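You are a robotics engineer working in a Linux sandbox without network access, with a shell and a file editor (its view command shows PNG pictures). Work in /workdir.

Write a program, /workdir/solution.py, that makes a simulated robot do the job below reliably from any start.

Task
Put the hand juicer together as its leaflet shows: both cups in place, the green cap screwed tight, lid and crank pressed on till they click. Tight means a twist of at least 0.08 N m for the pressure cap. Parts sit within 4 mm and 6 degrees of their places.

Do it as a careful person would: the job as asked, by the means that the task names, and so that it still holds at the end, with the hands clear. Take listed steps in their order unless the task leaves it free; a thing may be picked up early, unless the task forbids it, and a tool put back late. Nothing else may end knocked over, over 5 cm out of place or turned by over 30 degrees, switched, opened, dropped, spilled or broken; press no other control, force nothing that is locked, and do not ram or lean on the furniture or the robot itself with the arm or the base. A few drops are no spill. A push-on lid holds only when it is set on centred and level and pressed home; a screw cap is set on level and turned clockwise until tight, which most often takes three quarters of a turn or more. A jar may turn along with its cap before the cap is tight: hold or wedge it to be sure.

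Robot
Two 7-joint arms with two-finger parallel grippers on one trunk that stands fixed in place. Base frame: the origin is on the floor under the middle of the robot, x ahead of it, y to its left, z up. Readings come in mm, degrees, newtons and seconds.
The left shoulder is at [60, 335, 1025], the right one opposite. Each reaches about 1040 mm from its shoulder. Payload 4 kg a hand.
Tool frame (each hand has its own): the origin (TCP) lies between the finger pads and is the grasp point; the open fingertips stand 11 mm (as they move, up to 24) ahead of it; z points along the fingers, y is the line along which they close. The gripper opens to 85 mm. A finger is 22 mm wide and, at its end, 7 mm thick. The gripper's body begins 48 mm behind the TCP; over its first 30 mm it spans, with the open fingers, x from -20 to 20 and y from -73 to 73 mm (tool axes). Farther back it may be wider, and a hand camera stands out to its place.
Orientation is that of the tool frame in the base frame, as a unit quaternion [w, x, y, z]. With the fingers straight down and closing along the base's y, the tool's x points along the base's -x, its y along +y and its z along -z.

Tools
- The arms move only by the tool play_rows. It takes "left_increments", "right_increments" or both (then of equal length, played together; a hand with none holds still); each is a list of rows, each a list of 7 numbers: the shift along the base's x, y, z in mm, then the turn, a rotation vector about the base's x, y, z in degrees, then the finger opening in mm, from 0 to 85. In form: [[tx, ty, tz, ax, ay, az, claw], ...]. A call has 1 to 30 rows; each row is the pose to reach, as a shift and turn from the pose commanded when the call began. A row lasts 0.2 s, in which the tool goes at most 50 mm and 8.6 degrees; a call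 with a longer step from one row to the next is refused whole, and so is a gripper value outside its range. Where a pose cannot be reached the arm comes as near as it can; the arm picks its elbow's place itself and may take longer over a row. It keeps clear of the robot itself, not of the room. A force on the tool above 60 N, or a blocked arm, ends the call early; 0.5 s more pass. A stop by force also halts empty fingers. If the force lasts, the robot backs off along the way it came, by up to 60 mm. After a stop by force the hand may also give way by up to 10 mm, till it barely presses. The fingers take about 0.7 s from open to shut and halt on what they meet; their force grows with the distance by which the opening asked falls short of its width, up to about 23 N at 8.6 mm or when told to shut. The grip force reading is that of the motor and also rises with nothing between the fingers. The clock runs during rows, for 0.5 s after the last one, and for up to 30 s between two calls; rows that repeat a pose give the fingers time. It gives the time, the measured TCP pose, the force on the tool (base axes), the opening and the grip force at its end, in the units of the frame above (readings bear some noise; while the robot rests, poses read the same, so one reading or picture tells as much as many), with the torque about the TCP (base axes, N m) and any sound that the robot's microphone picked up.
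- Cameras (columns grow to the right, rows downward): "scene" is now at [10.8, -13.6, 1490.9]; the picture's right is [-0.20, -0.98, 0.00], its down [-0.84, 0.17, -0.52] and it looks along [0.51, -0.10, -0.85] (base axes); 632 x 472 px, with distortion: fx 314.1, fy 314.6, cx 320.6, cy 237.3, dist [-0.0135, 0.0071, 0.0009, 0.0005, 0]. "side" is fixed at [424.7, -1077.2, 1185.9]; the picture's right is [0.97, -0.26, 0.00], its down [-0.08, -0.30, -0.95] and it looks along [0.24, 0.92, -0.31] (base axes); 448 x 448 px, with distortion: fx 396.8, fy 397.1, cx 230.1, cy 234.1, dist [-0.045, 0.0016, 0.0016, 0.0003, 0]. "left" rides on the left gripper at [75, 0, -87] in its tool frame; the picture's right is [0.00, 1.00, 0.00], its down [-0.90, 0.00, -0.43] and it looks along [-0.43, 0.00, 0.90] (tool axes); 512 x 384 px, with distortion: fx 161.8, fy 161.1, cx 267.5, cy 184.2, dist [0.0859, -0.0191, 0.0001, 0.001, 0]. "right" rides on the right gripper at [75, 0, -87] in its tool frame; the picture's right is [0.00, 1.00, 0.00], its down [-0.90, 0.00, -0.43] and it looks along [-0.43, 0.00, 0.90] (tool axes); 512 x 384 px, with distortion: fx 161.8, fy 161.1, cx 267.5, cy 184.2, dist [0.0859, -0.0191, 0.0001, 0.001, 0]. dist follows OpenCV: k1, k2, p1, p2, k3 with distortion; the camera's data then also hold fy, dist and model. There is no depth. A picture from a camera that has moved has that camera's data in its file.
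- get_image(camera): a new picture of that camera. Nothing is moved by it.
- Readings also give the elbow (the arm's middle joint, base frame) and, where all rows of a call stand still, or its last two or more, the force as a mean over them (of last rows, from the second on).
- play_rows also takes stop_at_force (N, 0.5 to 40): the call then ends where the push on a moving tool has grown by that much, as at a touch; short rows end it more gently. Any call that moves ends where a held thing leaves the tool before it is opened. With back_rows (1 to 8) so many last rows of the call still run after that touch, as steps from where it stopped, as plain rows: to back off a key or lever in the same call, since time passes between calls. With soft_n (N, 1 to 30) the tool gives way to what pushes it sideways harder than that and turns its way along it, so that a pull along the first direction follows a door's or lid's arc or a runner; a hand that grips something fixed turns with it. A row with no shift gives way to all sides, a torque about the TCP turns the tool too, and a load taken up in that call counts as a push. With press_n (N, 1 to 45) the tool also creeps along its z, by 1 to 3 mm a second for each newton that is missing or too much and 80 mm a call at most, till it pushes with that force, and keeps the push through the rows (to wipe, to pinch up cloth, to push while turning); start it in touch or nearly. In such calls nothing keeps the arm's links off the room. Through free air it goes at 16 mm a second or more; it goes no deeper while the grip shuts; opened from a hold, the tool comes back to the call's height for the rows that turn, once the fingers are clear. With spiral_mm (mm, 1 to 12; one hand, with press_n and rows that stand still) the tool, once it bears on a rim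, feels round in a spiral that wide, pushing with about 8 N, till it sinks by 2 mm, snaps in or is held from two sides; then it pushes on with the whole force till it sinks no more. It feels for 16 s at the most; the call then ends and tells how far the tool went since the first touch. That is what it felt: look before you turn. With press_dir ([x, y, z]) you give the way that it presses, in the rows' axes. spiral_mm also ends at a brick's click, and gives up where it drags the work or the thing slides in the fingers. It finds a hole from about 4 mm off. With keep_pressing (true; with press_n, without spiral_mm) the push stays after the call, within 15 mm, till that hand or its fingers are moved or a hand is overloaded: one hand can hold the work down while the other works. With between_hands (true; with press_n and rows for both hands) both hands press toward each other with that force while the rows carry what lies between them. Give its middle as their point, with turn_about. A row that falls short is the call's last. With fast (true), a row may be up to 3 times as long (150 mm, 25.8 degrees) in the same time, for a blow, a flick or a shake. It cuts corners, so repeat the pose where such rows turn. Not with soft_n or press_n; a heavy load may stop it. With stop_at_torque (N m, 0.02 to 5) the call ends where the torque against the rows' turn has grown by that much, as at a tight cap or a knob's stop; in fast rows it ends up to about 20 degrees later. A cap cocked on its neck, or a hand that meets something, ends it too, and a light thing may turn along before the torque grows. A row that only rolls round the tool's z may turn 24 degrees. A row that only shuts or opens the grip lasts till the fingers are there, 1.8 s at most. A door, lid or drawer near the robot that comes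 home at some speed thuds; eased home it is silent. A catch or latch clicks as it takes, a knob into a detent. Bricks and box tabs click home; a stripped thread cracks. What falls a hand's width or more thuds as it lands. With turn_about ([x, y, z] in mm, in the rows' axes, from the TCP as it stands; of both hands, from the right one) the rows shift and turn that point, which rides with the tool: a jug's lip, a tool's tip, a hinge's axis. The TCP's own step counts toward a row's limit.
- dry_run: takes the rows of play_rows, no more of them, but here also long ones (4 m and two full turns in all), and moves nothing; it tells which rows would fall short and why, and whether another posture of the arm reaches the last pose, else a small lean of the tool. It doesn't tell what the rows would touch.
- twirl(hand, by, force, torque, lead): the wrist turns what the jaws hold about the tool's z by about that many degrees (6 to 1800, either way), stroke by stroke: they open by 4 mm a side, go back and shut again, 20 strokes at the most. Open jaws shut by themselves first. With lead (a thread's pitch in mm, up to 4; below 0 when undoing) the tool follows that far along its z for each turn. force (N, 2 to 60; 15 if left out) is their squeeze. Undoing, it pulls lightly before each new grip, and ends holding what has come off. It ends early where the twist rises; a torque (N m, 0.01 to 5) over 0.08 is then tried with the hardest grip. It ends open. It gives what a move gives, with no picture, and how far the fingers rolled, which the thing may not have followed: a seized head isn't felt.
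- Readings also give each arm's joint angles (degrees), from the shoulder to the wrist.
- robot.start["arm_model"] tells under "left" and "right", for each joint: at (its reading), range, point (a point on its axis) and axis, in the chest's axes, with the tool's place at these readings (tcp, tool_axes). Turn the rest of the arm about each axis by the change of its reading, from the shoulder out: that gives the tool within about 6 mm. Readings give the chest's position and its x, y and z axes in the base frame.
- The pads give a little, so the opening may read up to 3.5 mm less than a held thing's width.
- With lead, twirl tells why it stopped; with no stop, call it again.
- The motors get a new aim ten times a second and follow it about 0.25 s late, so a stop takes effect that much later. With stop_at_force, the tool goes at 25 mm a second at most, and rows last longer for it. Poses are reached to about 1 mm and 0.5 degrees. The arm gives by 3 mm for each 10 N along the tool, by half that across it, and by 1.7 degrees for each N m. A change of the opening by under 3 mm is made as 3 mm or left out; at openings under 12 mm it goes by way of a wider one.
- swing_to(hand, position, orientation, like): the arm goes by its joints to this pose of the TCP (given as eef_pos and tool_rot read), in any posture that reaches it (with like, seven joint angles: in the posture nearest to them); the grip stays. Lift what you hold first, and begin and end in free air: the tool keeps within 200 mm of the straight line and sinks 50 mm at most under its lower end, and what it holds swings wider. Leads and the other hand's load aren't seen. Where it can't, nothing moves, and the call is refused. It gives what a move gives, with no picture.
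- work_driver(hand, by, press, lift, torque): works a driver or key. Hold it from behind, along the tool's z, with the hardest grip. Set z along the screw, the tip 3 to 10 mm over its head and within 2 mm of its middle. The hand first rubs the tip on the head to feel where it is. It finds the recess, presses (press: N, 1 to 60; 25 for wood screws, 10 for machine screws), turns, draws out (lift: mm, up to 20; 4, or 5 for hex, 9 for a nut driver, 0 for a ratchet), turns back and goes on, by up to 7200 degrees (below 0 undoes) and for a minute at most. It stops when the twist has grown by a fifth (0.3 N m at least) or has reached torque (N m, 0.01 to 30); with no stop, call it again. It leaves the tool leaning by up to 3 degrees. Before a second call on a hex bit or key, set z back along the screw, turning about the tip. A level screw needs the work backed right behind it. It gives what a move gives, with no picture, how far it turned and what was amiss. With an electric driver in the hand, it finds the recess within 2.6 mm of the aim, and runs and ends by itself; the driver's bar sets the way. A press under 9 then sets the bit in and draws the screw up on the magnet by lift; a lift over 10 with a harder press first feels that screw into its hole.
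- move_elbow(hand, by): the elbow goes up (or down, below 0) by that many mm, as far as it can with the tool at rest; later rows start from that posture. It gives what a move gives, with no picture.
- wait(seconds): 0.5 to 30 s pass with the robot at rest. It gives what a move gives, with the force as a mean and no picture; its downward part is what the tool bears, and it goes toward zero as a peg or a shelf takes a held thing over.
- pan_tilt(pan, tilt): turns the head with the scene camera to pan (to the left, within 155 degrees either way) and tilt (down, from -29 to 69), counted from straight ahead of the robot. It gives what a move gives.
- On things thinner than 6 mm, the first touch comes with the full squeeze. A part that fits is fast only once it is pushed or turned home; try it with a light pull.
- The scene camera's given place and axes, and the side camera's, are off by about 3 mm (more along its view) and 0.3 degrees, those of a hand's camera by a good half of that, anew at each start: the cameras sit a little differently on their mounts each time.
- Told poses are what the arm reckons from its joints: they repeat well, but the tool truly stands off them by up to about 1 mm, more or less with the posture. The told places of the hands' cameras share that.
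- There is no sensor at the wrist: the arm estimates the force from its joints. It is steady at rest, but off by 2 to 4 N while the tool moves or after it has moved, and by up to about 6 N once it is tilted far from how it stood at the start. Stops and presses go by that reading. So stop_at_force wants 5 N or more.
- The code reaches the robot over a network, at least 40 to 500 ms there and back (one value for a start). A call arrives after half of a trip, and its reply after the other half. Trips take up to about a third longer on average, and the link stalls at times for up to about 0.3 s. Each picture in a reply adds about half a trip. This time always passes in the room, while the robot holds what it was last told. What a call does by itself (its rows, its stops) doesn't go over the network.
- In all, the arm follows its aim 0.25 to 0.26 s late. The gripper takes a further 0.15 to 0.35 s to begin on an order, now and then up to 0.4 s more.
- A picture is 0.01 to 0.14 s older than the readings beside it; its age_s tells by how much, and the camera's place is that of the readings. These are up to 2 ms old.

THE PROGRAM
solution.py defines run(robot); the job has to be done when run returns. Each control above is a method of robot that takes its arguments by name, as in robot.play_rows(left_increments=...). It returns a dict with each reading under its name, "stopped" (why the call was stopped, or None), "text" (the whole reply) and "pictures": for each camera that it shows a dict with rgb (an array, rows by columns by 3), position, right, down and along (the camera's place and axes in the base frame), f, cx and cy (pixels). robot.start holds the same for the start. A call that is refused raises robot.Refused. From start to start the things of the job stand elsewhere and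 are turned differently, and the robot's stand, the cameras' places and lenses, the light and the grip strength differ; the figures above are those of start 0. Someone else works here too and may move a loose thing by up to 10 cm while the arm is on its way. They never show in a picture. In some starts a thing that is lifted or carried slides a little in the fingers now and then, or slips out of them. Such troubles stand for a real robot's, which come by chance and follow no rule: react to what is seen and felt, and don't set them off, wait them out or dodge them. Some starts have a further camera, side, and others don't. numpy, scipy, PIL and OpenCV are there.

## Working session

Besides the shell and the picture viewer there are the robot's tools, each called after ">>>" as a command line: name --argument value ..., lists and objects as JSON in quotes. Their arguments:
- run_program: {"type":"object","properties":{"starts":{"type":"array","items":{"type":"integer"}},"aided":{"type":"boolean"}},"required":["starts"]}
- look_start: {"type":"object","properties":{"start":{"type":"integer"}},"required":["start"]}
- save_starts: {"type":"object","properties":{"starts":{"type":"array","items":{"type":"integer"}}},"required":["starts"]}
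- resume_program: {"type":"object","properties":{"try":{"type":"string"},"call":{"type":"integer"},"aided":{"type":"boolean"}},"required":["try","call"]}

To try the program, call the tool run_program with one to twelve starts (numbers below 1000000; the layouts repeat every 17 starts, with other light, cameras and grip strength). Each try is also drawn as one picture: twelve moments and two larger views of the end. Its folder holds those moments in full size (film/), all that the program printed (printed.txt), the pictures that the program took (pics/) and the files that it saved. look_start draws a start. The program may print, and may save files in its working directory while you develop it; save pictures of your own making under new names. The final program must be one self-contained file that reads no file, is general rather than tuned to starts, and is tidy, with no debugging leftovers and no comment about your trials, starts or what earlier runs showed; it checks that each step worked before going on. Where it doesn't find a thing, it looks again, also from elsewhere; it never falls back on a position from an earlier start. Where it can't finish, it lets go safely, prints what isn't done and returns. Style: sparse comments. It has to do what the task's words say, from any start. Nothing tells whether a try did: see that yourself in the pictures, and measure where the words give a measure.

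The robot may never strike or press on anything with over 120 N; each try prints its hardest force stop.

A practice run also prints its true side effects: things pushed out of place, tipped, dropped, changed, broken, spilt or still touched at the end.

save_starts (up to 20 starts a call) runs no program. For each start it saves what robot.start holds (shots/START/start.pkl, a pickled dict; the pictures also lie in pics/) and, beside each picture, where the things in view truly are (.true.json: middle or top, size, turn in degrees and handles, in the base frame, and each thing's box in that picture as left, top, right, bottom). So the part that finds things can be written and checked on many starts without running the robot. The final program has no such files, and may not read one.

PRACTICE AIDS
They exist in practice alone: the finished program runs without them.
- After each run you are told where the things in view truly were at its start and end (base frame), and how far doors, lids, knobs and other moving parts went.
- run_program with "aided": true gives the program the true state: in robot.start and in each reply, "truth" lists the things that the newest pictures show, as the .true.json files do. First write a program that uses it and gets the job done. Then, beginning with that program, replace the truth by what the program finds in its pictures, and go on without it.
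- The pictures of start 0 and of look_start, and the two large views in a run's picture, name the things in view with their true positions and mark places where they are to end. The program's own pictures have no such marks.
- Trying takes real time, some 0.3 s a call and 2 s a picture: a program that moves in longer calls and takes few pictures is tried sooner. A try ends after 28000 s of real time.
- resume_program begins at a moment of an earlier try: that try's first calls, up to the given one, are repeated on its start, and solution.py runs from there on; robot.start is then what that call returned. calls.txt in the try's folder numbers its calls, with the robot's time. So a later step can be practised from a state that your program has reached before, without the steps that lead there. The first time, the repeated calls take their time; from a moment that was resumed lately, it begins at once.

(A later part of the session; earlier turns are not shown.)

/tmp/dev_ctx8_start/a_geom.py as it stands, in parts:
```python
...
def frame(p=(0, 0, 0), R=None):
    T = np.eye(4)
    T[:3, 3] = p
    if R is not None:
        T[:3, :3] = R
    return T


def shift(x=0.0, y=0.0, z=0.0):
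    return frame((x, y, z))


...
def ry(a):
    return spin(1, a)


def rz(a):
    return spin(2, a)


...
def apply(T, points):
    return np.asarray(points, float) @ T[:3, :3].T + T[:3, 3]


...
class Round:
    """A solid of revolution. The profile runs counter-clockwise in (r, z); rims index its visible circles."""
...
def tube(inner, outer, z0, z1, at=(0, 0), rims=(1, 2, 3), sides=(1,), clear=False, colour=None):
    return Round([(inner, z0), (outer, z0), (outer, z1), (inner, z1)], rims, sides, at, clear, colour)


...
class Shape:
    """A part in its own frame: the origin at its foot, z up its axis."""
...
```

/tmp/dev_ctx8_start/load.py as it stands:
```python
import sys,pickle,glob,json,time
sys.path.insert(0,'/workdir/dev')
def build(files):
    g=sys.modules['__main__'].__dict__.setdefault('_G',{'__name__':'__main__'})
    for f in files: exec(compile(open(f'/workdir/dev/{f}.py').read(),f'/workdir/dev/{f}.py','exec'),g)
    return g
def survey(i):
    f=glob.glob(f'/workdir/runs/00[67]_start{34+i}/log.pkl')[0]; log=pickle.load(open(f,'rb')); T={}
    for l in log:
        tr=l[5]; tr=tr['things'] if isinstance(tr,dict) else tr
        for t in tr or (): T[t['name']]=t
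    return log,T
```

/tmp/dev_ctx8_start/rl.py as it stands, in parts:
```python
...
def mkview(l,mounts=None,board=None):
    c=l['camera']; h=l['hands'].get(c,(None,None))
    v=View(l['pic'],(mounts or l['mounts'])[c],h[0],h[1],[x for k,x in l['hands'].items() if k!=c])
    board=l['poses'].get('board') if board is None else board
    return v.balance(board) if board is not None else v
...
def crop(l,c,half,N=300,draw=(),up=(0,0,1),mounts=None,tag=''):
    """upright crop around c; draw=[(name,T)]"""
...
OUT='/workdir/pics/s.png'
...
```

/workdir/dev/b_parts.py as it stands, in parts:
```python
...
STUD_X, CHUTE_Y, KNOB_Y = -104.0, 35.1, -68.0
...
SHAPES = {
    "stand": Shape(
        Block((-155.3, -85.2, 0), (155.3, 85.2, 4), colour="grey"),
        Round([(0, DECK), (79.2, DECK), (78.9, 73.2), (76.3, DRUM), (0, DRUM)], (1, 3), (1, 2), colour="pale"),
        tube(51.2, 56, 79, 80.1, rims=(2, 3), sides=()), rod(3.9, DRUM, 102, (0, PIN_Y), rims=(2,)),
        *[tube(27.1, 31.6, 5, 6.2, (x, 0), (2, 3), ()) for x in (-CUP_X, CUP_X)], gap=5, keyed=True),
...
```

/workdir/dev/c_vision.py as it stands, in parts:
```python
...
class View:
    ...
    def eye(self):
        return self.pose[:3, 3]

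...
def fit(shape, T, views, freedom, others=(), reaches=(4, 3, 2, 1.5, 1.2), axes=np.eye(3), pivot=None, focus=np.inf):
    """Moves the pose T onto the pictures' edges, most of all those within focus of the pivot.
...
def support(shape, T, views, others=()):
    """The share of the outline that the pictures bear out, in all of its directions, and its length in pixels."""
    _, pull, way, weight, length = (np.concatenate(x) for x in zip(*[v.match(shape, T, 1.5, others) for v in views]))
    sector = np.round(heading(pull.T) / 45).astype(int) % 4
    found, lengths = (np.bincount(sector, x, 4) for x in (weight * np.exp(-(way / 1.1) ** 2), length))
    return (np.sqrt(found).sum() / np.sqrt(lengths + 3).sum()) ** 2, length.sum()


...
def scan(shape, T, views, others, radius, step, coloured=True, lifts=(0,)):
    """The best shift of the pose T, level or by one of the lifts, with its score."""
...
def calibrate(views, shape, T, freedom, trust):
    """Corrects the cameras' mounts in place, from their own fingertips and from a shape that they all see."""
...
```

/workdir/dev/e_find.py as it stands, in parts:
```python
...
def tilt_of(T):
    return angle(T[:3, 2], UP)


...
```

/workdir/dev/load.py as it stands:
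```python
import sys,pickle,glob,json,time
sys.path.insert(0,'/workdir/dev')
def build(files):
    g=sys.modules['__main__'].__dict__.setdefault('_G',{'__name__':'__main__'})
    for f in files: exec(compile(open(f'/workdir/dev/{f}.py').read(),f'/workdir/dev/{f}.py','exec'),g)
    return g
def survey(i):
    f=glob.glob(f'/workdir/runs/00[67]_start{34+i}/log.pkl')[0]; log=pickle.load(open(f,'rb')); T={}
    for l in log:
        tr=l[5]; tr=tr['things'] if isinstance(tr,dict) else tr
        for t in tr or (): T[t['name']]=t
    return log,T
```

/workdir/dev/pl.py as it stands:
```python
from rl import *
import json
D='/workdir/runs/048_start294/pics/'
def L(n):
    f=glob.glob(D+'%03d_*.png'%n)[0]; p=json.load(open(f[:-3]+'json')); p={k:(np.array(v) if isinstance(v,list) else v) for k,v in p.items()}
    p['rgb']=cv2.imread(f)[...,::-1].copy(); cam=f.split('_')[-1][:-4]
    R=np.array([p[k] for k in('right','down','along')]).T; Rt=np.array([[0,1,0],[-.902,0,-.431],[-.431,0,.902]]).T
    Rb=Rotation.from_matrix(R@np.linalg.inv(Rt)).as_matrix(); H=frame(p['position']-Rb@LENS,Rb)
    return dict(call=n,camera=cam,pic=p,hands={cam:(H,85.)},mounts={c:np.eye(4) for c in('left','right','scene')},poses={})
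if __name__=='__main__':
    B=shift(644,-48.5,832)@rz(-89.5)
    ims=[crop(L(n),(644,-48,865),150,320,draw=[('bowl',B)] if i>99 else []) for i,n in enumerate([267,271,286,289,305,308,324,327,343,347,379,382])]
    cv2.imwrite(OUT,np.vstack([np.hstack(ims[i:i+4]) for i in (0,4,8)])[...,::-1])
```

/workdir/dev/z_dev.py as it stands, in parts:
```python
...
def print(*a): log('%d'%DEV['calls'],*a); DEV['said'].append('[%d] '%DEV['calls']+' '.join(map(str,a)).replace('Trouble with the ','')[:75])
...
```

View /workdir/runs/055_start356/film.png

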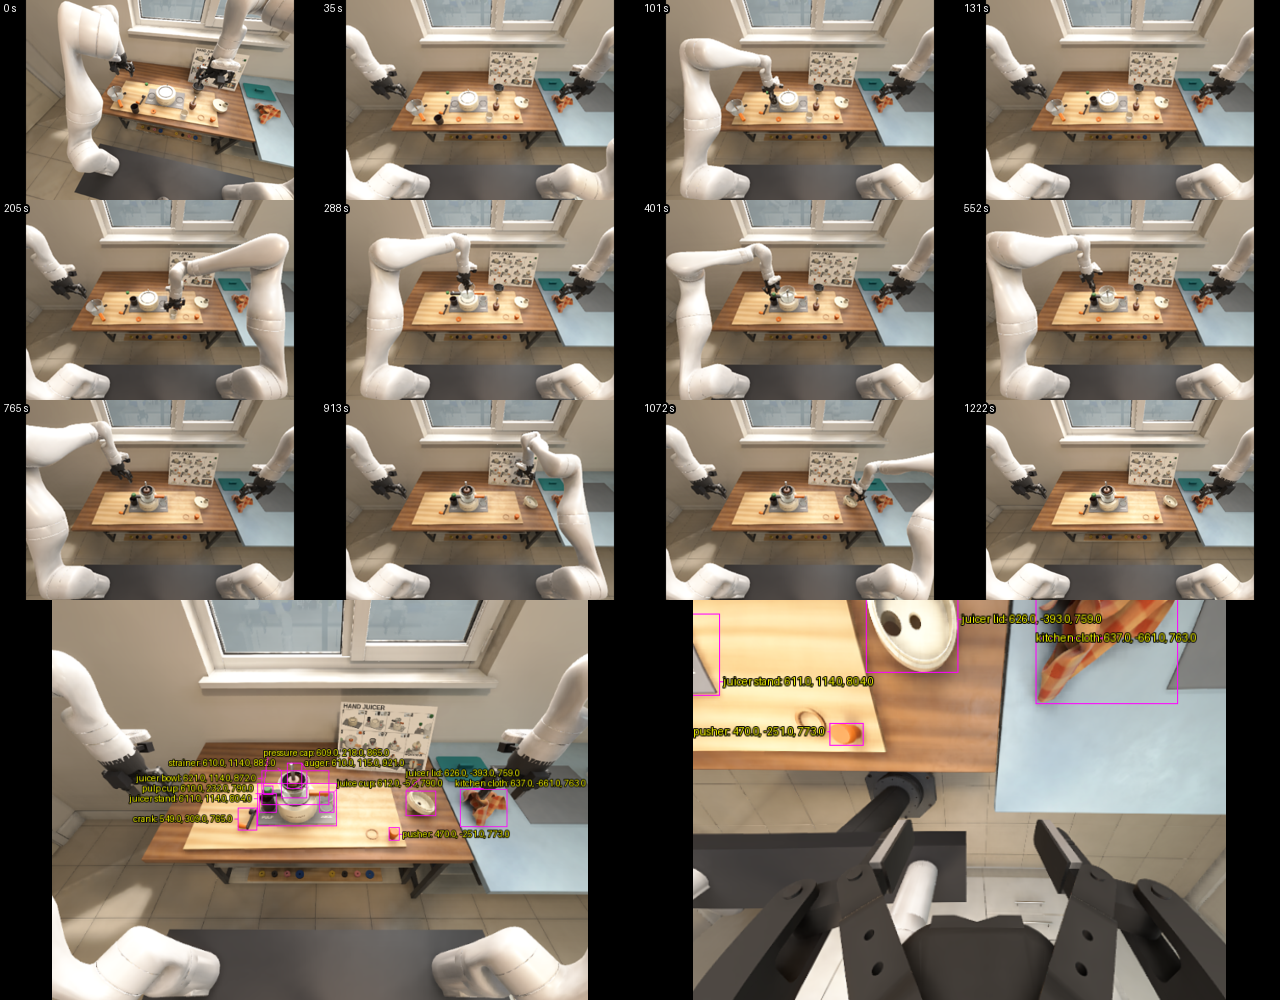

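```bash
cd /workdir; sed -n 75,322p dev/f_plan.py; cat dev/tplan.py
```

```text
class Planner:
    """Chooses grasps, places, viewpoints and routes among the things of the world, less the one being handled."""

    def __init__(self, rig, world, name=None):
        self.rig, self.world, self.name = rig, world, name
        self.cloud = np.vstack([apply(T, shape.cloud) for shape, T in world.others(name, "board")] + world.shadows())

    def floor_gap(self, points):
        return (points[:, 2] - self.world.ground(points, 4)).min()

    def hand_over_floor(self, T, opening):
        pieces = hand_pieces(opening)
        return min(self.floor_gap(apply(T, np.vstack(pieces[:2]))), self.floor_gap(apply(T, np.vstack(pieces[2:]))) - 4)

    def load_gap(self, P, cloud):
        shape = SHAPES[self.name]
        near = apply(inv(P), cloud[norm(cloud - apply(P, shape.middle)) < shape.radius + 25])
        return shape.distance(near).min(initial=30)

    def room(self, arm, T, opening, load=None):
        """The least gap round a hand at T, and round the part that it holds at the pose load in its own frame."""
        cloud = np.vstack([self.cloud, apply(arm.other.pose, hand_cloud())])
        gaps = [hand_gaps(T, opening, cloud).min(), self.hand_over_floor(T, opening), (arm.distance(T) - 152) / 2]
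        if load is not None:
            gaps += [self.load_gap(T @ load, cloud), self.floor_gap(apply(T @ load, SHAPES[self.name].hull))]
        return min(gaps)

    def foot(self, arm, T, opening, load):
        """Where the way up from T turns vertical: at T, or farther back along the fingers if that is clearer."""
        def clearance(back):
            poses = [backed(T, d) for d in range(25, back + 1, 25)]
            poses += [arm.raised(backed(T, back), backed(T, back)[2, 3] + z) for z in (25, 50, 80, 120)]
            folded = max(330 - arm.posture(backed(T, back))[0], 0)
            return min([10] + [self.room(arm, P, opening, load) for P in poses]) - back / 50 - folded / 10

        return backed(T, max((0, 50, 100), key=clearance))

    def route(self, arm, B, opening, load=None):
        """Poses that lead up, across and down to B, as low as is safe. The fingers take the opening after the way up."""
        A, end = self.foot(arm, arm.pose, arm.read("opening"), load), self.foot(arm, B, opening, load)
        best = 0.0, None
        for rise in range(0, 400, 25):
            top = min(A[2, 3], end[2, 3]) + rise
            a, b = arm.raised(A, top), arm.raised(end, top)
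            across, gap = arm.sweep(a, b), self.room(arm, a, max(opening, arm.read("opening")), load)
            if rise and arm.posture(np.array(across))[1].max() > 113 and best[0] > 5:
                break
            for T in across[::2] + across[1::2]:
                gap = min(gap, self.room(arm, T, opening, load))
                if gap <= best[0]:
                    break
            else:
                up, down = ([E] + [arm.raised(E, z) for z in np.arange(E[2, 3] + 30, top, 30)] for E in (A, end))
                best = gap + 1, (up + [a], across, down[::-1] + [B])
                if gap > 18:
                    break
        if best[0] < 5:
            raise Trouble("there is no clear way for the %s hand" % arm.side)
        return best[1]

    def inland(self, arm, load, goal):
        """Where the held part should begin to rise and turn for the tool pose goal: not at the table's edge."""
        A, opening, here = arm.pose, arm.read("opening"), self.world.middle(self.name)
        if self.world.brink(here) < 0.2 or here[2] > BOARD_Z + 150:
            return A
        steps, least = np.mgrid[0:301:30, -300:301:30, 0:1].reshape(3, -1).T, min(9, self.room(arm, A, opening, load) - 2)
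        crowding = np.exp(-cKDTree(self.cloud[:, :2]).query((here + steps)[:, :2])[0] / 50)
        costs = 1000 * self.world.brink(here + steps) + 300 * crowding + norm(steps) + norm((goal[:3, 3] - A[:3, 3] - steps)[:, :2])
        for step in itertools.takewhile(np.any, steps[np.argsort(costs)]):
            B = frame(step) @ A
            above = [arm.raised(B, z) for z in np.arange(B[2, 3] + 20, max(goal[2, 3], B[2, 3] + 30), 40)]
            if (arm.strain(np.array(above + [B])).max() < 4 and all(self.room(arm, T, opening, load) > 22 for T in above)
                    and all(self.room(arm, T, opening, load) > least for T in paced(A, [B], 15))):
                return B
        return A

    def viewpoints(self, arms, target, size, distance, slopes, earlier=(), avoid=None):
        """Arms and tool poses for a good look at the target from a new side, the best first."""
        upward = np.clip(30 - np.degrees(np.arctan(size / distance)), 0, 14)
        sights = np.array([frame(target) @ rz(a) @ ry(180 - s) @ shift(z=-distance) for a in range(0, 360, 30) for s in slopes])
        aims = np.array([rz(roll) @ inv(frame(LENS) @ ry(-upward) @ rx(side)) for roll in range(0, 360, 30) for side in (-25, 0, 25)])
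        ways, poses = sights[:, :3, 2], sights[:, None] @ aims
        probes = target + 0.5 * min(size, 30) * vec((1, 0, 1), (-1, 0, 1), (0, 1, 1), (0, -1, 1))
        others = [(shape, T) for shape, T in self.world.others("board") if norm(apply(T, shape.middle) - target) > 1]
        sight = 2.5 * np.maximum(ways[:, 0], 0) + [4 * covered(probes, S[:3, 3], others).mean() for S in sights]
        for eye in earlier:
            sight += np.maximum(60 - angle(ways, target - eye), 0) / 8
        costs = np.array([sight[:, None] + arm.strain(poses) + angle(poses[..., :3, 2], -UP) / 30
                          + norm(poses[..., :3, 3] - arm.pose[:3, 3]) / 400
                          + np.abs(arm.posture(poses)[2] - arm.posture(arm.pose)[2]) / 150 for arm in arms])
        for index in np.argsort(costs, None)[:min(400, np.isfinite(costs).sum())]:
            k, i, j = np.unravel_index(index, costs.shape)
            arm, T = arms[k], poses[i, j]
            line = target - ways[i] * np.arange(25, distance, 8)[:, None]
            if (arm.sign * (T - arm.other.pose)[1, 3] > -30 and hand_gaps(arm.other.pose, arm.other.read("opening"), line).min() > 8
                    and self.room(arm, T, 85) > 20 and (avoid is None or hand_gaps(T, 85, avoid).min() > 20)):
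                yield arm, T

    def at_part(self, P, grasp):
        """The tool's pose for this grasp of the part at P, lifted as need be to keep the fingers off the floor."""
        T = P @ grasp.tool
        return shift(z=max(0, 1.5 - self.hand_over_floor(T, grasp.hold.width))) @ T

    def pick_cost(self, arm, P, grasp, limit):
        """What it costs to take the part at P this way, if less than the limit, and the opening to come with."""
        T, width = self.at_part(P, grasp), grasp.hold.width
        touch, own = apply(inv(T) @ P, grasp.point), apply(P, SHAPES[self.name].cloud)
        closed = hand_gaps(T, width, own, 5)
        margins = tip_of(width) - touch[2] - 2, 7 - abs(touch[0]), closed[:2].min() + 2.5, closed[2:].min() - 0.3
        base = sum(map(overdraft, margins)) + norm(T[:3, 3] - (P @ grasp.tool)[:3, 3]) / 4
        way_in = [T, backed(T, 22), backed(T, 45)] + [arm.raised(backed(T, 45), T[2, 3] + z) for z in (75, 120)]
        best = np.inf, None
        for spare, price in ((22, 0), (12, 1)):
            opening, cost = min(width + spare, 85), base + price
            if cost < limit:
                cost += shortfall(min(hand_gaps(Q, opening, own, 5).min() for Q in way_in[:3]), 2, 4.5)
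                cost += shortfall(self.hand_over_floor(T, opening), 0.8, 1.2) + 0.3 * arm.strain(way_in[2])
            for Q in way_in:
                if cost < limit:
                    cost += shortfall(hand_gaps(Q, opening, self.cloud, 12).min(), 2.5, 10) / 2
            if cost < limit:
                best = limit, _ = cost, opening
        return best

    def taking(self, P, usable, onward=(0, 0)):
        """The arms and grasps for the part at P, the least awkward first; onward is each arm's price for what follows."""
        tools = P @ np.array([g.tool for g in usable])
        options = [(cost, arm, g) for arm, more in zip(self.rig.arms, onward)
                   for cost, g in zip(arm.strain(tools) + slant(tools) + more, usable) if cost < np.inf]
        return sorted(options, key=lambda o: o[0]) or [(np.inf, None, None)]

    def taking_cost(self, P, usable, onward=(0, 0)):
        best = DEAREST
        for cost, arm, grasp in self.taking(P, usable, onward):
            if cost >= best or best < 1:
                break
            best = min(best, cost + self.pick_cost(arm, P, grasp, best - cost)[0])
        return best

    def put_cost(self, arm, P, grasp, entry):
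        T, width = self.at_part(P, grasp), grasp.hold.width
        cost = 2 * shortfall(-norm(T[:3, 3] - (P @ grasp.tool)[:3, 3]), -5.5 if self.name == "seal" else -3.5, 0) + slant(T)
        cost += arm.strain(shift(z=entry) @ T) + 0.3 * arm.strain(backed(T, 45))
        for Q, spare in ((T, 10), (T, 0), (backed(T, 22), 10), (backed(T, 45), 10), (shift(z=entry / 2) @ T, 0), (shift(z=entry) @ T, 0)):
            if cost < np.inf:
                cost += shortfall(hand_gaps(Q, width + spare, self.cloud, 12).min(), 1.2, 8) / 3
        return cost

    def plan(self, goals, prices, entry, price_of, failed=(), sequel=lambda i: 0):
        """The cheapest way to bring the part to one of the goal poses, by a grasp for which price_of is finite.

        sequel gives the further price of a goal, which takes long to reckon.
        """
        P, goals, options = self.world.poses[self.name], np.array(goals), []
        usable = [g for g in grasps(self.name) if price_of(g) < np.inf]
        tools = P @ np.array([g.tool for g in usable])
        for arm in self.rig.arms:
            costs = arm.strain(tools) + slant(tools) + distrust(arm, tools, failed)
            options += [(c + price_of(g), arm, g) for c, g in zip(costs, usable) if c < np.inf]
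        best, put = Plan(DEAREST, None, None, None, None), {}
        for cost, arm, grasp in sorted(options, key=lambda o: o[0]):
            strains = arm.strain(goals @ grasp.tool) + prices
            if cost + (strains + slant(goals @ grasp.tool)).min() >= best.cost:
                continue
            more, opening = self.pick_cost(arm, P, grasp, best.cost - cost - strains.min())
            for i in np.argsort(strains)[:60]:
                total = cost + more + strains[i]
                if total >= best.cost:
                    break
                key = arm, grasp.kind, (goals[i] @ grasp.tool).round(1).tobytes()
                if key not in put:
                    put[key] = self.put_cost(arm, goals[i], grasp, entry)
                total += put[key]
                if total < best.cost and total + sequel(i) < best.cost:
                    best = Plan(total + sequel(i), arm, grasp, opening, goals[i])
        return best if best.arm else None

    def free_places(self, R):
        """Poses on open parts of the board for the part turned by R and then to any heading, with their prices."""
        shape, stand = SHAPES[self.name], self.world.poses["stand"][:3, 3]
        size = norm((apply(R, shape.hull - shape.middle))[:, :2]).max()
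        grid = np.mgrid[-390:391:20, -140:141:20, 12:13].reshape(3, -1).T
        grid = apply(self.world.poses["board"], grid[(np.abs(grid[:, :2]) + size < (405, 160)).all(1)])
        gaps = cKDTree(self.cloud[:, :2]).query(grid[:, :2])[0] - size
        prices = (np.maximum(70 - gaps, 0) / 25 + np.abs(grid[:, 0] - 470) / 200 + np.abs(grid[:, 1] - stand[1]) / 300
                  + norm(grid - self.world.middle(self.name)) / 400 + 4 * self.world.brink(grid))
        chosen = []
        for i in np.argsort(prices):
            if gaps[i] > 10 and len(chosen) < 10 and all(norm(grid[i] - grid[j]) > 50 for j in chosen):
                chosen.append(i)
        goals = [self.world.rested(self.name, frame(grid[i]) @ rz(a) @ R @ frame(-shape.middle)) for i in chosen for a in range(0, 360, 30)]
        return goals, np.repeat(prices[chosen], 12)

    def seating_costs(self, seats, entry):
        """For each arm and each grasp that may seat the part: by how much that is dearer than by the best."""
        def cost(arm, grasp):
            strains = arm.strain(np.array(seats) @ grasp.tool)
            return strains.min() + seating_price(grasp) + self.put_cost(arm, seats[strains.argmin()], grasp, entry)

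        costs = np.array([[cost(arm, g) for g in grasps(self.name) if seating_price(g) < np.inf] for arm in self.rig.arms])
        return costs - min(costs.min(), DEAREST)

    def relay(self, tilt, price, failed, onward):
        """A plan that sets the part on the board with this tilt, where it is easy to take for the next step."""
        @functools.lru_cache(None)
        def sequel(k):
            return self.taking_cost(places[k], usable, onward) - least[k]

        usable = [g for g in grasps(self.name) if g.kind[0] == 0 and (35 <= abs(g.lean) <= 45 if tilt else seating_price(g) < np.inf)]
        places, prices = self.free_places(ry(tilt))
        least = [self.taking(P, usable, onward)[0][0] for P in places]
        on_end = abs(self.world.poses[self.name][2, 2]) > 0.9
        rolls = (0,) if not tilt or SHAPES[self.name].keyed else range(0, 360, 30) if on_end else (0, -15, 15, -30, 30)
        goals, prices = [P @ rz(a) for P in places for a in rolls], np.repeat(prices + least + price, len(rolls))
        return goals and self.plan(goals, prices, 30, lambda g: g.hold.price, failed, lambda i: sequel(i // len(rolls)))

    def regrasp(self, failed, onward=(0, 0)):
        """A plan that stands the part upright on the board, or else lays it so that this can be done next."""
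        plans = []
        for tilt, price in [(0, 0)] + [(t, 6) for t in LOOKS[self.name].tilts if 60 < abs(t) < 120]:
            if not any(plan.cost < price for plan in plans):
                plans += filter(None, [self.relay(tilt, price, failed, (0, 0) if tilt else onward)])
        return min(plans, key=lambda plan: plan.cost, default=None)

    def place_for(self, load, tilt, failed):
        """A free place at which the held part can be set down with this tilt, if there is one."""
        goals, prices = self.free_places(ry(tilt))
        grasp, arm = load.plan.grasp, load.arm
        costs = [price + arm.strain(P @ grasp.tool) + distrust(arm, P @ grasp.tool, failed) + self.put_cost(arm, P, grasp, 30)
                 for P, price in zip(goals, prices)]
        return goals[np.argmin(costs)] if min(costs, default=np.inf) < np.inf else None

    def handiest(self, choices, opening, rise):
        """Of several (price, poses) for an empty hand that comes from rise above, the arm and poses that suit best."""
        ranked = [(price + arm.strain(np.array(poses + [shift(z=rise) @ poses[0]])).max(), arm, poses)
                  for price, poses in choices for arm in self.rig.arms]
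        best = np.inf, None, None
        for cost, arm, poses in sorted(ranked, key=lambda r: r[0]):
            if cost < best[0]:
                way = poses + [shift(z=z) @ poses[0] for z in np.arange(15, rise, 15)]
                cost += shortfall(min(hand_gaps(T, opening, self.cloud, 12).min() for T in way), 1, 6)
                best = min(best, (cost, arm, poses), key=lambda r: r[0])
        if not best[1]:
            raise Trouble("neither hand can get there")
        return best[1:]
from rl import *
import types
class R:
    start=pickle.load(open('/workdir/shots/0/start.pkl','rb'))
def setpose(rig,arm,T):
    q=Rotation.from_matrix(T[:3,:3]).as_quat(); n=rig.now=dict(rig.now)
    n[arm.side+'_eef_pos']=T[:3,3]; n[arm.side+'_tool_rot']=[q[3],*q[:3]]; J=list(n[arm.side+'_joint angles']); J[6]=arm.sign*arm.posture(T)[2]; n[arm.side+'_joint angles']=J
S=dict(rows=0,out=[],job=None,width=0,turn=0)
def play(self,paths,**o):
    self.now=dict(self.now,stopped=None)
    for arm,path in paths.items():
        S['rows']+=len(path)+3
        for A,B in zip([arm.pose]+path,path):
            d,a=apart(A,B)
            if d>50 or a>8.6 and d>.01: S['out'].append('LONGROW %.0f %.1f'%(d,a))
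        m=min(arm.distance(T) for T in path)
        if m<165: S['out'].append('near%.0f %s %s'%(m,arm.side,[f.name for f in __import__('traceback').extract_stack()[-5:-1]]))
        setpose(self,arm,path[-1]); self.now[arm.side+'_opening']=arm.grip or S['width']
        self.now[arm.side+'_moment']=[0,0,.5*(arm.grip==0)]
    if 'press_n' in o: self.clicks+=1
Rig.play=play; Rig.reaches=lambda *a:True; Rig.untwist=lambda *a:None; Arm.swivel=20
Job.picture=lambda self,arm=None: types.SimpleNamespace(eye=apply(arm.pose,LENS))
World.find_again=lambda self,n,v:(.6,self.poses[n]); World.follow=lambda *a:None; World.anchored=lambda s,n,p,v:v; World.score=lambda *a:.6
G['fit']=lambda shape,T,*a,**k:T; G['support']=lambda *a,**k:(.6,200)
World.orient_cap=lambda s,v:True; Job.in_hand=lambda self,*v:None
def note(what,name,**k):
    if what=='plan':
        S['out'].append('%s:%s%s%s %.1f'%(name[:3],k['arm'][0],k['kind'][:2],'' if k['final'] else '>%s'%np.round(k['goal'][:2]),k['cost'])); S['width']=HOLDS[name][k['kind'][0]].width
    elif what=='inland': S['out'].append('in%s %.2f'%(k['by'][:2].round().astype(int),k['brink']))
    elif what=='pressed': S['out'].append('press%.0f'%k['lean'])
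    elif what in('no view','NOT SEATED'): S['out'].append(what+k.get('why','')[8:20])
    elif what=='base' and k['eyes']<2: S['out'].append('NOWATCH')
G['note']=note; G['peek']=G['checkpoint']=lambda *a,**k:None; G['print']=lambda s:S['out'].append(s)
def mkjob(i):
    job=Job(R); P,M,T=pickle.load(open(f'world{i}.pkl','rb')); P['ring']=P['board']@shift(*RING); job.world.poses=P; job.world.table=T
    for a in job.rig.arms: setpose(job.rig,a,a.home)
    return job
def one(i):
    S.update(rows=0,out=[]); job=mkjob(i); t=time.time()
    try: job.assemble()
    except Trouble as e: S['out'].append('STOP %s'%e)
    job.finish()
    return '%d: %s | %.0fs sim, %.0fs cpu'%(i,', '.join(S['out']),S['rows']*.2,time.time()-t)
if __name__=='__main__':
    from multiprocessing import Pool
    for r in Pool(2).imap(one,[int(a) for a in sys.argv[1:]] or range(17)): print(r[:900],flush=True)
```

```bash
cd /workdir/dev; cat > t.py <<'EOF'
import pl
from rl import *
pl.D='/workdir/runs/055_start356/pics/'
import os
ns=sorted(int(f[:3]) for f in os.listdir(pl.D) if f.endswith('right.png'))
print(ns[-50:])
sel=[n for n in ns if 470<n<570][:12]
ims=[crop(pl.L(n),(626,-393,765),110,320) for n in sel]
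while len(ims)<12: ims.append(ims[0]*0)
cv2.imwrite(OUT,np.vstack([np.hstack(ims[i:i+4]) for i in (0,4,8)])[...,::-1])
EOF
python3 t.py; sed -n 425,470p ../runs/055_start356/calls.txt | tr '\n' ';'
```

```text
[462, 467, 472, 478, 481, 484, 487, 491, 494, 497, 500, 503, 506, 509, 512, 517, 520, 524, 533, 536, 539, 542, 548, 557, 560, 564, 574, 577, 582, 591, 594, 598, 607, 610, 614, 624, 627, 631, 640, 643, 647, 657, 660, 664, 673, 676, 680, 690, 693, 697]
425 818.5 s play_rows;426 818.8 s get_image;427 820.0 s dry_run;428 822.1 s play_rows;429 822.5 s dry_run;430 823.7 s play_rows;431 825.5 s play_rows;432 825.9 s get_image;433 826.4 s dry_run;434 829.9 s play_rows;435 830.2 s get_image;436 830.7 s dry_run;437 833.8 s play_rows;438 834.1 s get_image;439 834.7 s dry_run;440 837.2 s play_rows;441 837.5 s get_image;442 861.6 s dry_run;443 863.4 s play_rows;444 863.7 s get_image;445 864.3 s dry_run;446 868.3 s play_rows;447 868.6 s get_image;448 870.7 s dry_run;449 873.2 s play_rows;450 873.5 s get_image;451 874.1 s dry_run;452 877.3 s play_rows;453 877.6 s get_image;454 879.6 s dry_run;455 881.5 s play_rows;456 881.8 s get_image;457 882.4 s dry_run;458 885.9 s play_rows;459 886.2 s get_image;460 886.8 s dry_run;461 890.2 s play_rows;462 890.5 s get_image;463 891.1 s dry_run;464 893.5 s play_rows;465 893.8 s get_image;466 913.2 s move_elbow;467 913.5 s dry_run;468 914.9 s play_rows;469 915.2 s get_image;470 915.8 s dry_run;
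```

View /workdir/pics/s.png

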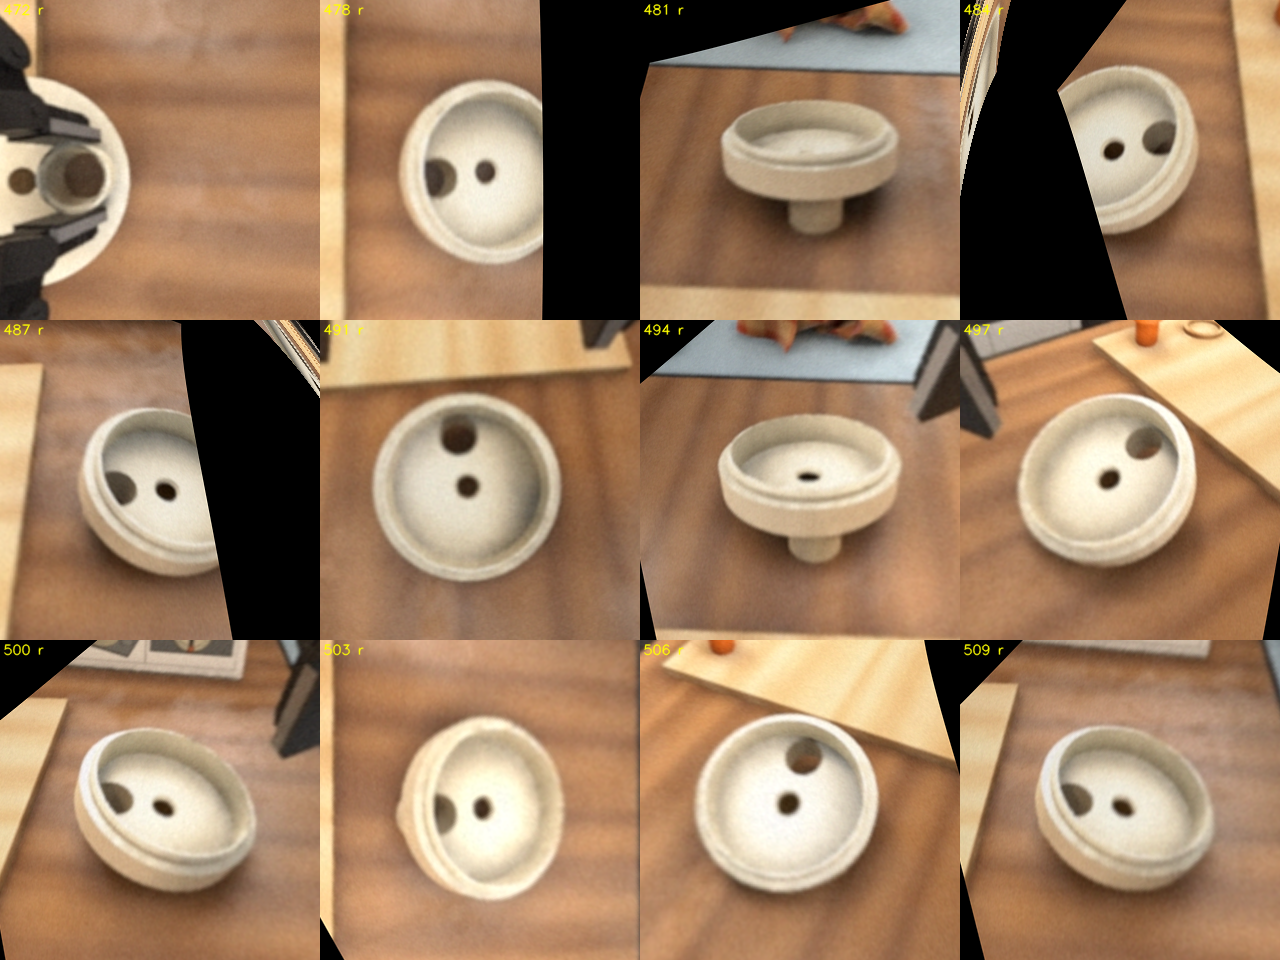

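```bash
cd /workdir/dev; sed -n '/^class Round/,/^def rod/p;/^class Shape/,/def distance/p' a_geom.py b_hand.py | head -110; cat > t.py <<'EOF'
import pl
from rl import *
pl.D='/workdir/runs/055_start356/pics/'
sel=[481,491,494,497,500,503,506,509,512,517,520]
Ls=[pl.L(n) for n in sel]; V=[mkview(l) for l in Ls]
def mk(r,d,rims=(0,1,2,3,5,7),hole=True):
    return Shape(Round([(7.4,d),(r,d),(r,0),(50.6,0),(50.6,8),(59.2,8),(59.2,26.3),(7.4,26.3)],rims,(5,),colour='pale'),tube(13.7,16.3,26.3,54,(0,CHUTE_Y),(2,3)),keyed=True)
S=mk(46.5,22,(0,2,5,6))
best=max(((support(S,T,V)[0],T) for T in [fit(S,frame((626,-393,759))@rz(a)@ry(160)@rz(90)@shift(z=-27),V,(8,8,8,8,8,8)) for a in range(0,360,15)]),key=lambda t:t[0])
T=best[1]; print(best[0],T.round(2),tilt_of(T),apply(T,S.hull)[:,2].min())
for r in np.arange(44,49.5,.5): print('r',r,round(support(mk(r,22,(2,)),T,V)[0],2),end='; ')
print()
for d in np.arange(14,26,1.): print('d',d,round(support(mk(46.5,d,(0,)),T,V)[0],2),round(support(mk(46.5,d,(1,)),T,V)[0],2),end='; ')
SHAPES['lid']=mk(46.5,22)
ims=[crop(l,(626,-393,765),80,420,draw=[('lid',T)]) for l in Ls[:6]]
cv2.imwrite(OUT,np.vstack([np.hstack(ims[i:i+3]) for i in (0,3)])[...,::-1])
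pickle.dump(T,open('/tmp/lidT.pkl','wb'))
EOF
python3 t.py
```

```text
class Round:
    """A solid of revolution. The profile runs counter-clockwise in (r, z); rims index its visible circles."""

    def __init__(self, profile, rims=(), sides=(), at=(0, 0), clear=False, colour=None):
        self.profile = np.array(profile, float)
        self.ends = np.roll(self.profile, -1, 0)
        self.at = vec(*at, 0)
        self.rims, self.sides, self.clear, self.colour = rims, sides, clear, colour
        along = unit(self.ends - self.profile)
        self.normals = np.c_[along[:, 1], -along[:, 0]]
        self.real = (self.profile[:, 0] + self.ends[:, 0]) > 0

    def ring(self, r, z, normal, gap):
        n = max(6, int(2 * np.pi * r / gap))
        a = (np.arange(n) + 0.5) * 2 * np.pi / n
        radial = np.c_[np.cos(a), np.sin(a), 0 * a]
        return self.at + radial * r + UP * z, np.cross(UP, radial), radial * normal[0] + UP * normal[1]

    def creases(self, gap):
        return [self.ring(*self.profile[i], unit(self.normals[i] + self.normals[i - 1]), gap) for i in self.rims]

    def limbs(self, eye, gap):
        e, found = eye - self.at, []
        for i in self.sides:
            (r0, z0), (r1, z1), (nr, nz) = self.profile[i], self.ends[i], self.normals[i]
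            c = (nr * r0 + nz * (z0 - e[2])) / (nr * np.hypot(e[0], e[1]) + 1e-9)
            if abs(c) < 0.97:
                n = max(1, int(np.hypot(r1 - r0, z1 - z0) / gap))
                t = ((np.arange(n) + 0.5) / n)[:, None]
                for a in np.arctan2(e[1], e[0]) + np.arccos(c) * vec(1, -1):
                    radial = vec(np.cos(a), np.sin(a), 0)
                    along = radial * (r1 - r0) + UP * (z1 - z0)
                    found.append((self.at + radial * r0 + UP * z0 + t * along, np.tile(unit(along), (n, 1)),
                                  np.tile(radial * nr + UP * nz, (n, 1))))
        return found

    def skin(self, gap):
        found = []
        for a, b, normal in zip(self.profile[self.real], self.ends[self.real], self.normals[self.real]):
            n = max(1, int(round(norm(b - a) / gap)))
            found += [self.ring(*(a + (b - a) * (k + 0.5) / n), normal, gap)[::2] for k in range(n)]
        return found

    def corners(self):
        return np.vstack([self.ring(r, z, (0, 0), r / 4)[0] for r, z in self.profile if r])

    def hides(self, points, eye):
        p, d = points - self.at, eye - points
        a, b = self.profile[self.real], self.ends[self.real]
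        dz = np.where(np.abs(b[:, 1] - a[:, 1]) < 0.01, 0.01, b[:, 1] - a[:, 1])
        slope = (b[:, 0] - a[:, 0]) / dz
        r, rate = a[:, 0] + slope * (p[:, 2:] - a[:, 1]), slope * d[:, 2:]
        A = (d[:, :2] ** 2).sum(1)[:, None] - rate ** 2 + 1e-9
        B = (p[:, :2] * d[:, :2]).sum(1)[:, None] - r * rate
        disc = B * B - A * ((p[:, :2] ** 2).sum(1)[:, None] - r * r)
        root, hit = np.sqrt(np.maximum(disc, 0)), False
        for t in ((-B + root) / A, (-B - root) / A):
            u = (p[:, 2:] + t * d[:, 2:] - a[:, 1]) / dz
            hit = hit | ((disc > 0) & (t > 0) & (t < 1) & (u >= 0) & (u <= 1))
        return hit.any(1)

    def distance(self, points):
        p = points - self.at
        r, z = np.hypot(p[:, 0], p[:, 1]), p[:, 2]
        best, inside = np.full(len(p), np.inf), np.zeros(len(p), bool)
        for (r0, z0), (r1, z1) in zip(self.profile[self.real], self.ends[self.real]):
            dr, dz = r1 - r0, z1 - z0
            t = np.clip(((r - r0) * dr + (z - z0) * dz) / (dr * dr + dz * dz), 0, 1)
            best = np.minimum(best, (r - r0 - t * dr) ** 2 + (z - z0 - t * dz) ** 2)
            if dz:
                inside ^= ((z0 > z) != (z1 > z)) & (r < r0 + (z - z0) * dr / dz)
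        return np.sqrt(best) * np.where(inside, -1, 1)


def rod(r, z0, z1, at=(0, 0), rims=(1, 2), colour=None):
class Shape:
    """A part in its own frame: the origin at its foot, z up its axis."""

    def __init__(self, *solids, gap=3.0, keyed=False, shown=lambda p: p[:, 2] > -0.1):
        self.solids, self.gap, self.keyed, self.shown = solids, gap, keyed, shown
        patches = [(p, n, s.colour) for s in solids for p, n in s.skin(max(gap * 1.5, 4))]
        self.skin = np.vstack([p for p, _, _ in patches])
        self.normals = np.vstack([n for _, n, _ in patches])
        self.colours = np.array([c or "" for p, _, c in patches for _ in p])
        self.middle = (self.skin.min(0) + self.skin.max(0)) / 2
        self.radius = norm(self.skin - self.middle).max() + 2
        self.creases = [c for s in solids for c in s.creases(gap)]
        self.corners = [s.corners() for s in solids]
        self.hull = np.vstack(self.corners)
        self.cloud = np.vstack([self.skin, self.hull] + [c[0] for c in self.creases])

    def hides(self, points, eye):
        hit = np.zeros(len(points), bool)
        for solid in self.solids:
            if not solid.clear:
                hit |= solid.hides(points, eye)
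        return hit

    def edges(self, eye):
        """Points, tangents and outward normals of the edges seen from eye."""
        found = self.creases + [e for s in self.solids for e in s.limbs(eye, self.gap)]
        p, tangent, out = (np.vstack(x) for x in zip(*found))
        seen = ~self.hides(p + 0.4 * out, eye) & self.shown(p)
        return p[seen], tangent[seen], out[seen]

    def distance(self, points):
0.3016791012840313 [[-9.3000e-01  3.6000e-01  1.0000e-02  6.2288e+02]
 [ 3.4000e-01  8.7000e-01  3.6000e-01 -4.0359e+02]
 [ 1.2000e-01  3.4000e-01 -9.3000e-01  7.8436e+02]
 [ 0.0000e+00  0.0000e+00  0.0000e+00  1.0000e+00]] 158.81673506625236 738.4567183005106
r 44.0 0.15; r 44.5 0.16; r 45.0 0.17; r 45.5 0.19; r 46.0 0.21; r 46.5 0.24; r 47.0 0.25; r 47.5 0.26; r 48.0 0.26; r 48.5 0.24; r 49.0 0.23; 
d 14.0 0.1 0.24; d 15.0 0.11 0.25; d 16.0 0.11 0.25; d 17.0 0.11 0.25; d 18.0 0.11 0.27; d 19.0 0.12 0.28; d 20.0 0.13 0.29; d 21.0 0.13 0.28; d 22.0 0.14 0.26; d 23.0 0.16 0.24; d 24.0 0.16 0.21; d 25.0 0.16 0.19; 
```

View /workdir/pics/s.png

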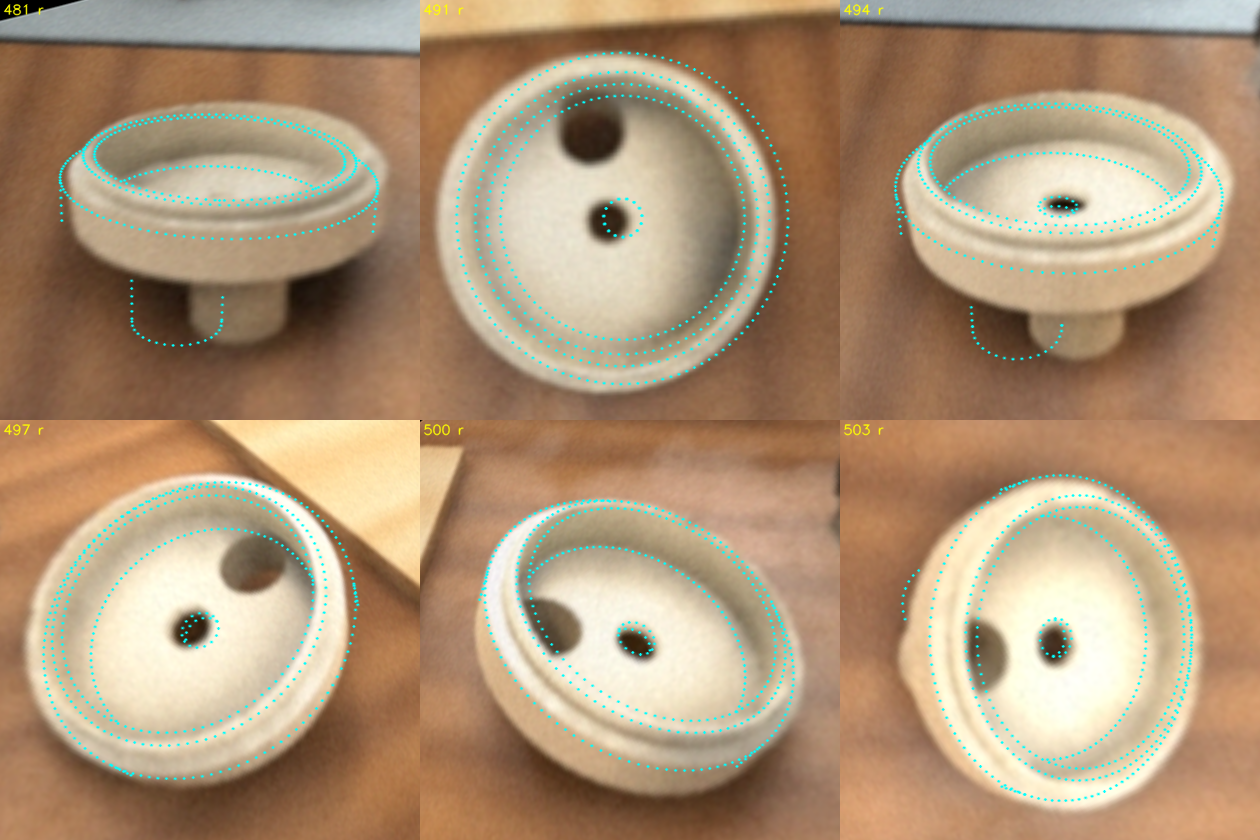

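```bash
cd /workdir/dev; cat > t.py <<'EOF'
import pl
from rl import *
pl.D='/workdir/runs/055_start356/pics/'
sel=[481,491,494,497,500,503,506,509,512,517,520]
Ls=[pl.L(n) for n in sel]; M={c:np.eye(4) for c in('left','right','scene')}
for l in Ls: l['mounts']=M
V=[mkview(l) for l in Ls]
def mk(r,d,rims=(0,1,2,3,5,6,7),o=50.6,tr=(0,2,3),sides=(5,)):
    return Shape(Round([(7.4,d),(r,d),(r,0),(o,0),(o,8),(59.2,8),(59.2,26.3),(7.4,26.3)],rims,sides,colour='pale'),tube(13.7,16.3,d-.1,54,(0,CHUTE_Y),tr,sides=(1,) if sides else ()),keyed=True)
S=mk(47,22,(0,2,5,6))
C=[scan(S,frame((626,-393,759))@rz(a)@ry(160)@rz(90)@shift(z=-27),V[:4],(),15,3,False,lifts=(-4,0,4,8)) for a in range(0,360,10)]
best=max(((support(S,T,V)[0],T) for T in [fit(S,P,V,(8,8,8,8,8,8)) for _,P in sorted(C,key=lambda t:-t[0])[:6]]),key=lambda t:t[0])
T=best[1]; print(best[0],tilt_of(T),apply(T,S.hull)[:,2].min())
T=calibrate(V,S,T,(3,3,3,2,2,2),0.1); V=[mkview(l) for l in Ls]; print(support(S,T,V),tilt_of(T),apply(T,S.hull)[:,2].min(),M['right'][:3,3],apply(T,(0,0,27)))
for r in np.arange(44,52,.5): print('r',r,round(support(mk(r,22,(2,),54,(),()),T,V)[0],2),end='; ')
print()
for o in np.arange(49,57,.5): print('o',o,round(support(mk(45,22,(3,),o,(),()),T,V)[0],2),round(support(mk(45,22,(4,),o,(),()),T,V)[0],2),end='; ')
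print()
for d in np.arange(14,26,1.): print('d',d,round(support(mk(47,d,(0,),50.6,(0,),()),T,V)[0],2),round(support(mk(47,d,(1,),50.6,(),()),T,V)[0],2),end='; ')
SHAPES['lid']=mk(47,22)
ims=[crop(l,(626,-393,765),80,420,draw=[('lid',T)]) for l in Ls[:6]]
cv2.imwrite(OUT,np.vstack([np.hstack(ims[i:i+3]) for i in (0,3)])[...,::-1])
pickle.dump((T,M),open('/tmp/lidT.pkl','wb'))
EOF
python3 t.py
```

```text
0.42536021253616046 161.6752051662621 743.12194465244
(np.float64(0.5622182630295752), np.float64(7618.0300103659665)) 161.28780317750181 740.9857237813591 [-1.71875344 -1.6567723   1.77337984] [ 618.85013638 -396.16491101  760.51660621]
r 44.0 0.16; r 44.5 0.18; r 45.0 0.2; r 45.5 0.22; r 46.0 0.23; r 46.5 0.23; r 47.0 0.24; r 47.5 0.26; r 48.0 0.3; r 48.5 0.38; r 49.0 0.47; r 49.5 0.55; r 50.0 0.54; r 50.5 0.44; r 51.0 0.34; r 51.5 0.28; 
o 49.0 0.47 0.48; o 49.5 0.55 0.49; o 50.0 0.54 0.47; o 50.5 0.44 0.42; o 51.0 0.34 0.38; o 51.5 0.28 0.35; o 52.0 0.28 0.35; o 52.5 0.3 0.39; o 53.0 0.33 0.45; o 53.5 0.33 0.5; o 54.0 0.31 0.51; o 54.5 0.28 0.45; o 55.0 0.26 0.34; o 55.5 0.26 0.22; o 56.0 0.27 0.13; o 56.5 0.29 0.09; 
d 14.0 0.1 0.2; d 15.0 0.11 0.18; d 16.0 0.11 0.16; d 17.0 0.12 0.15; d 18.0 0.14 0.15; d 19.0 0.17 0.15; d 20.0 0.21 0.17; d 21.0 0.27 0.21; d 22.0 0.35 0.25; d 23.0 0.46 0.29; d 24.0 0.57 0.28; d 25.0 0.63 0.23; 
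```

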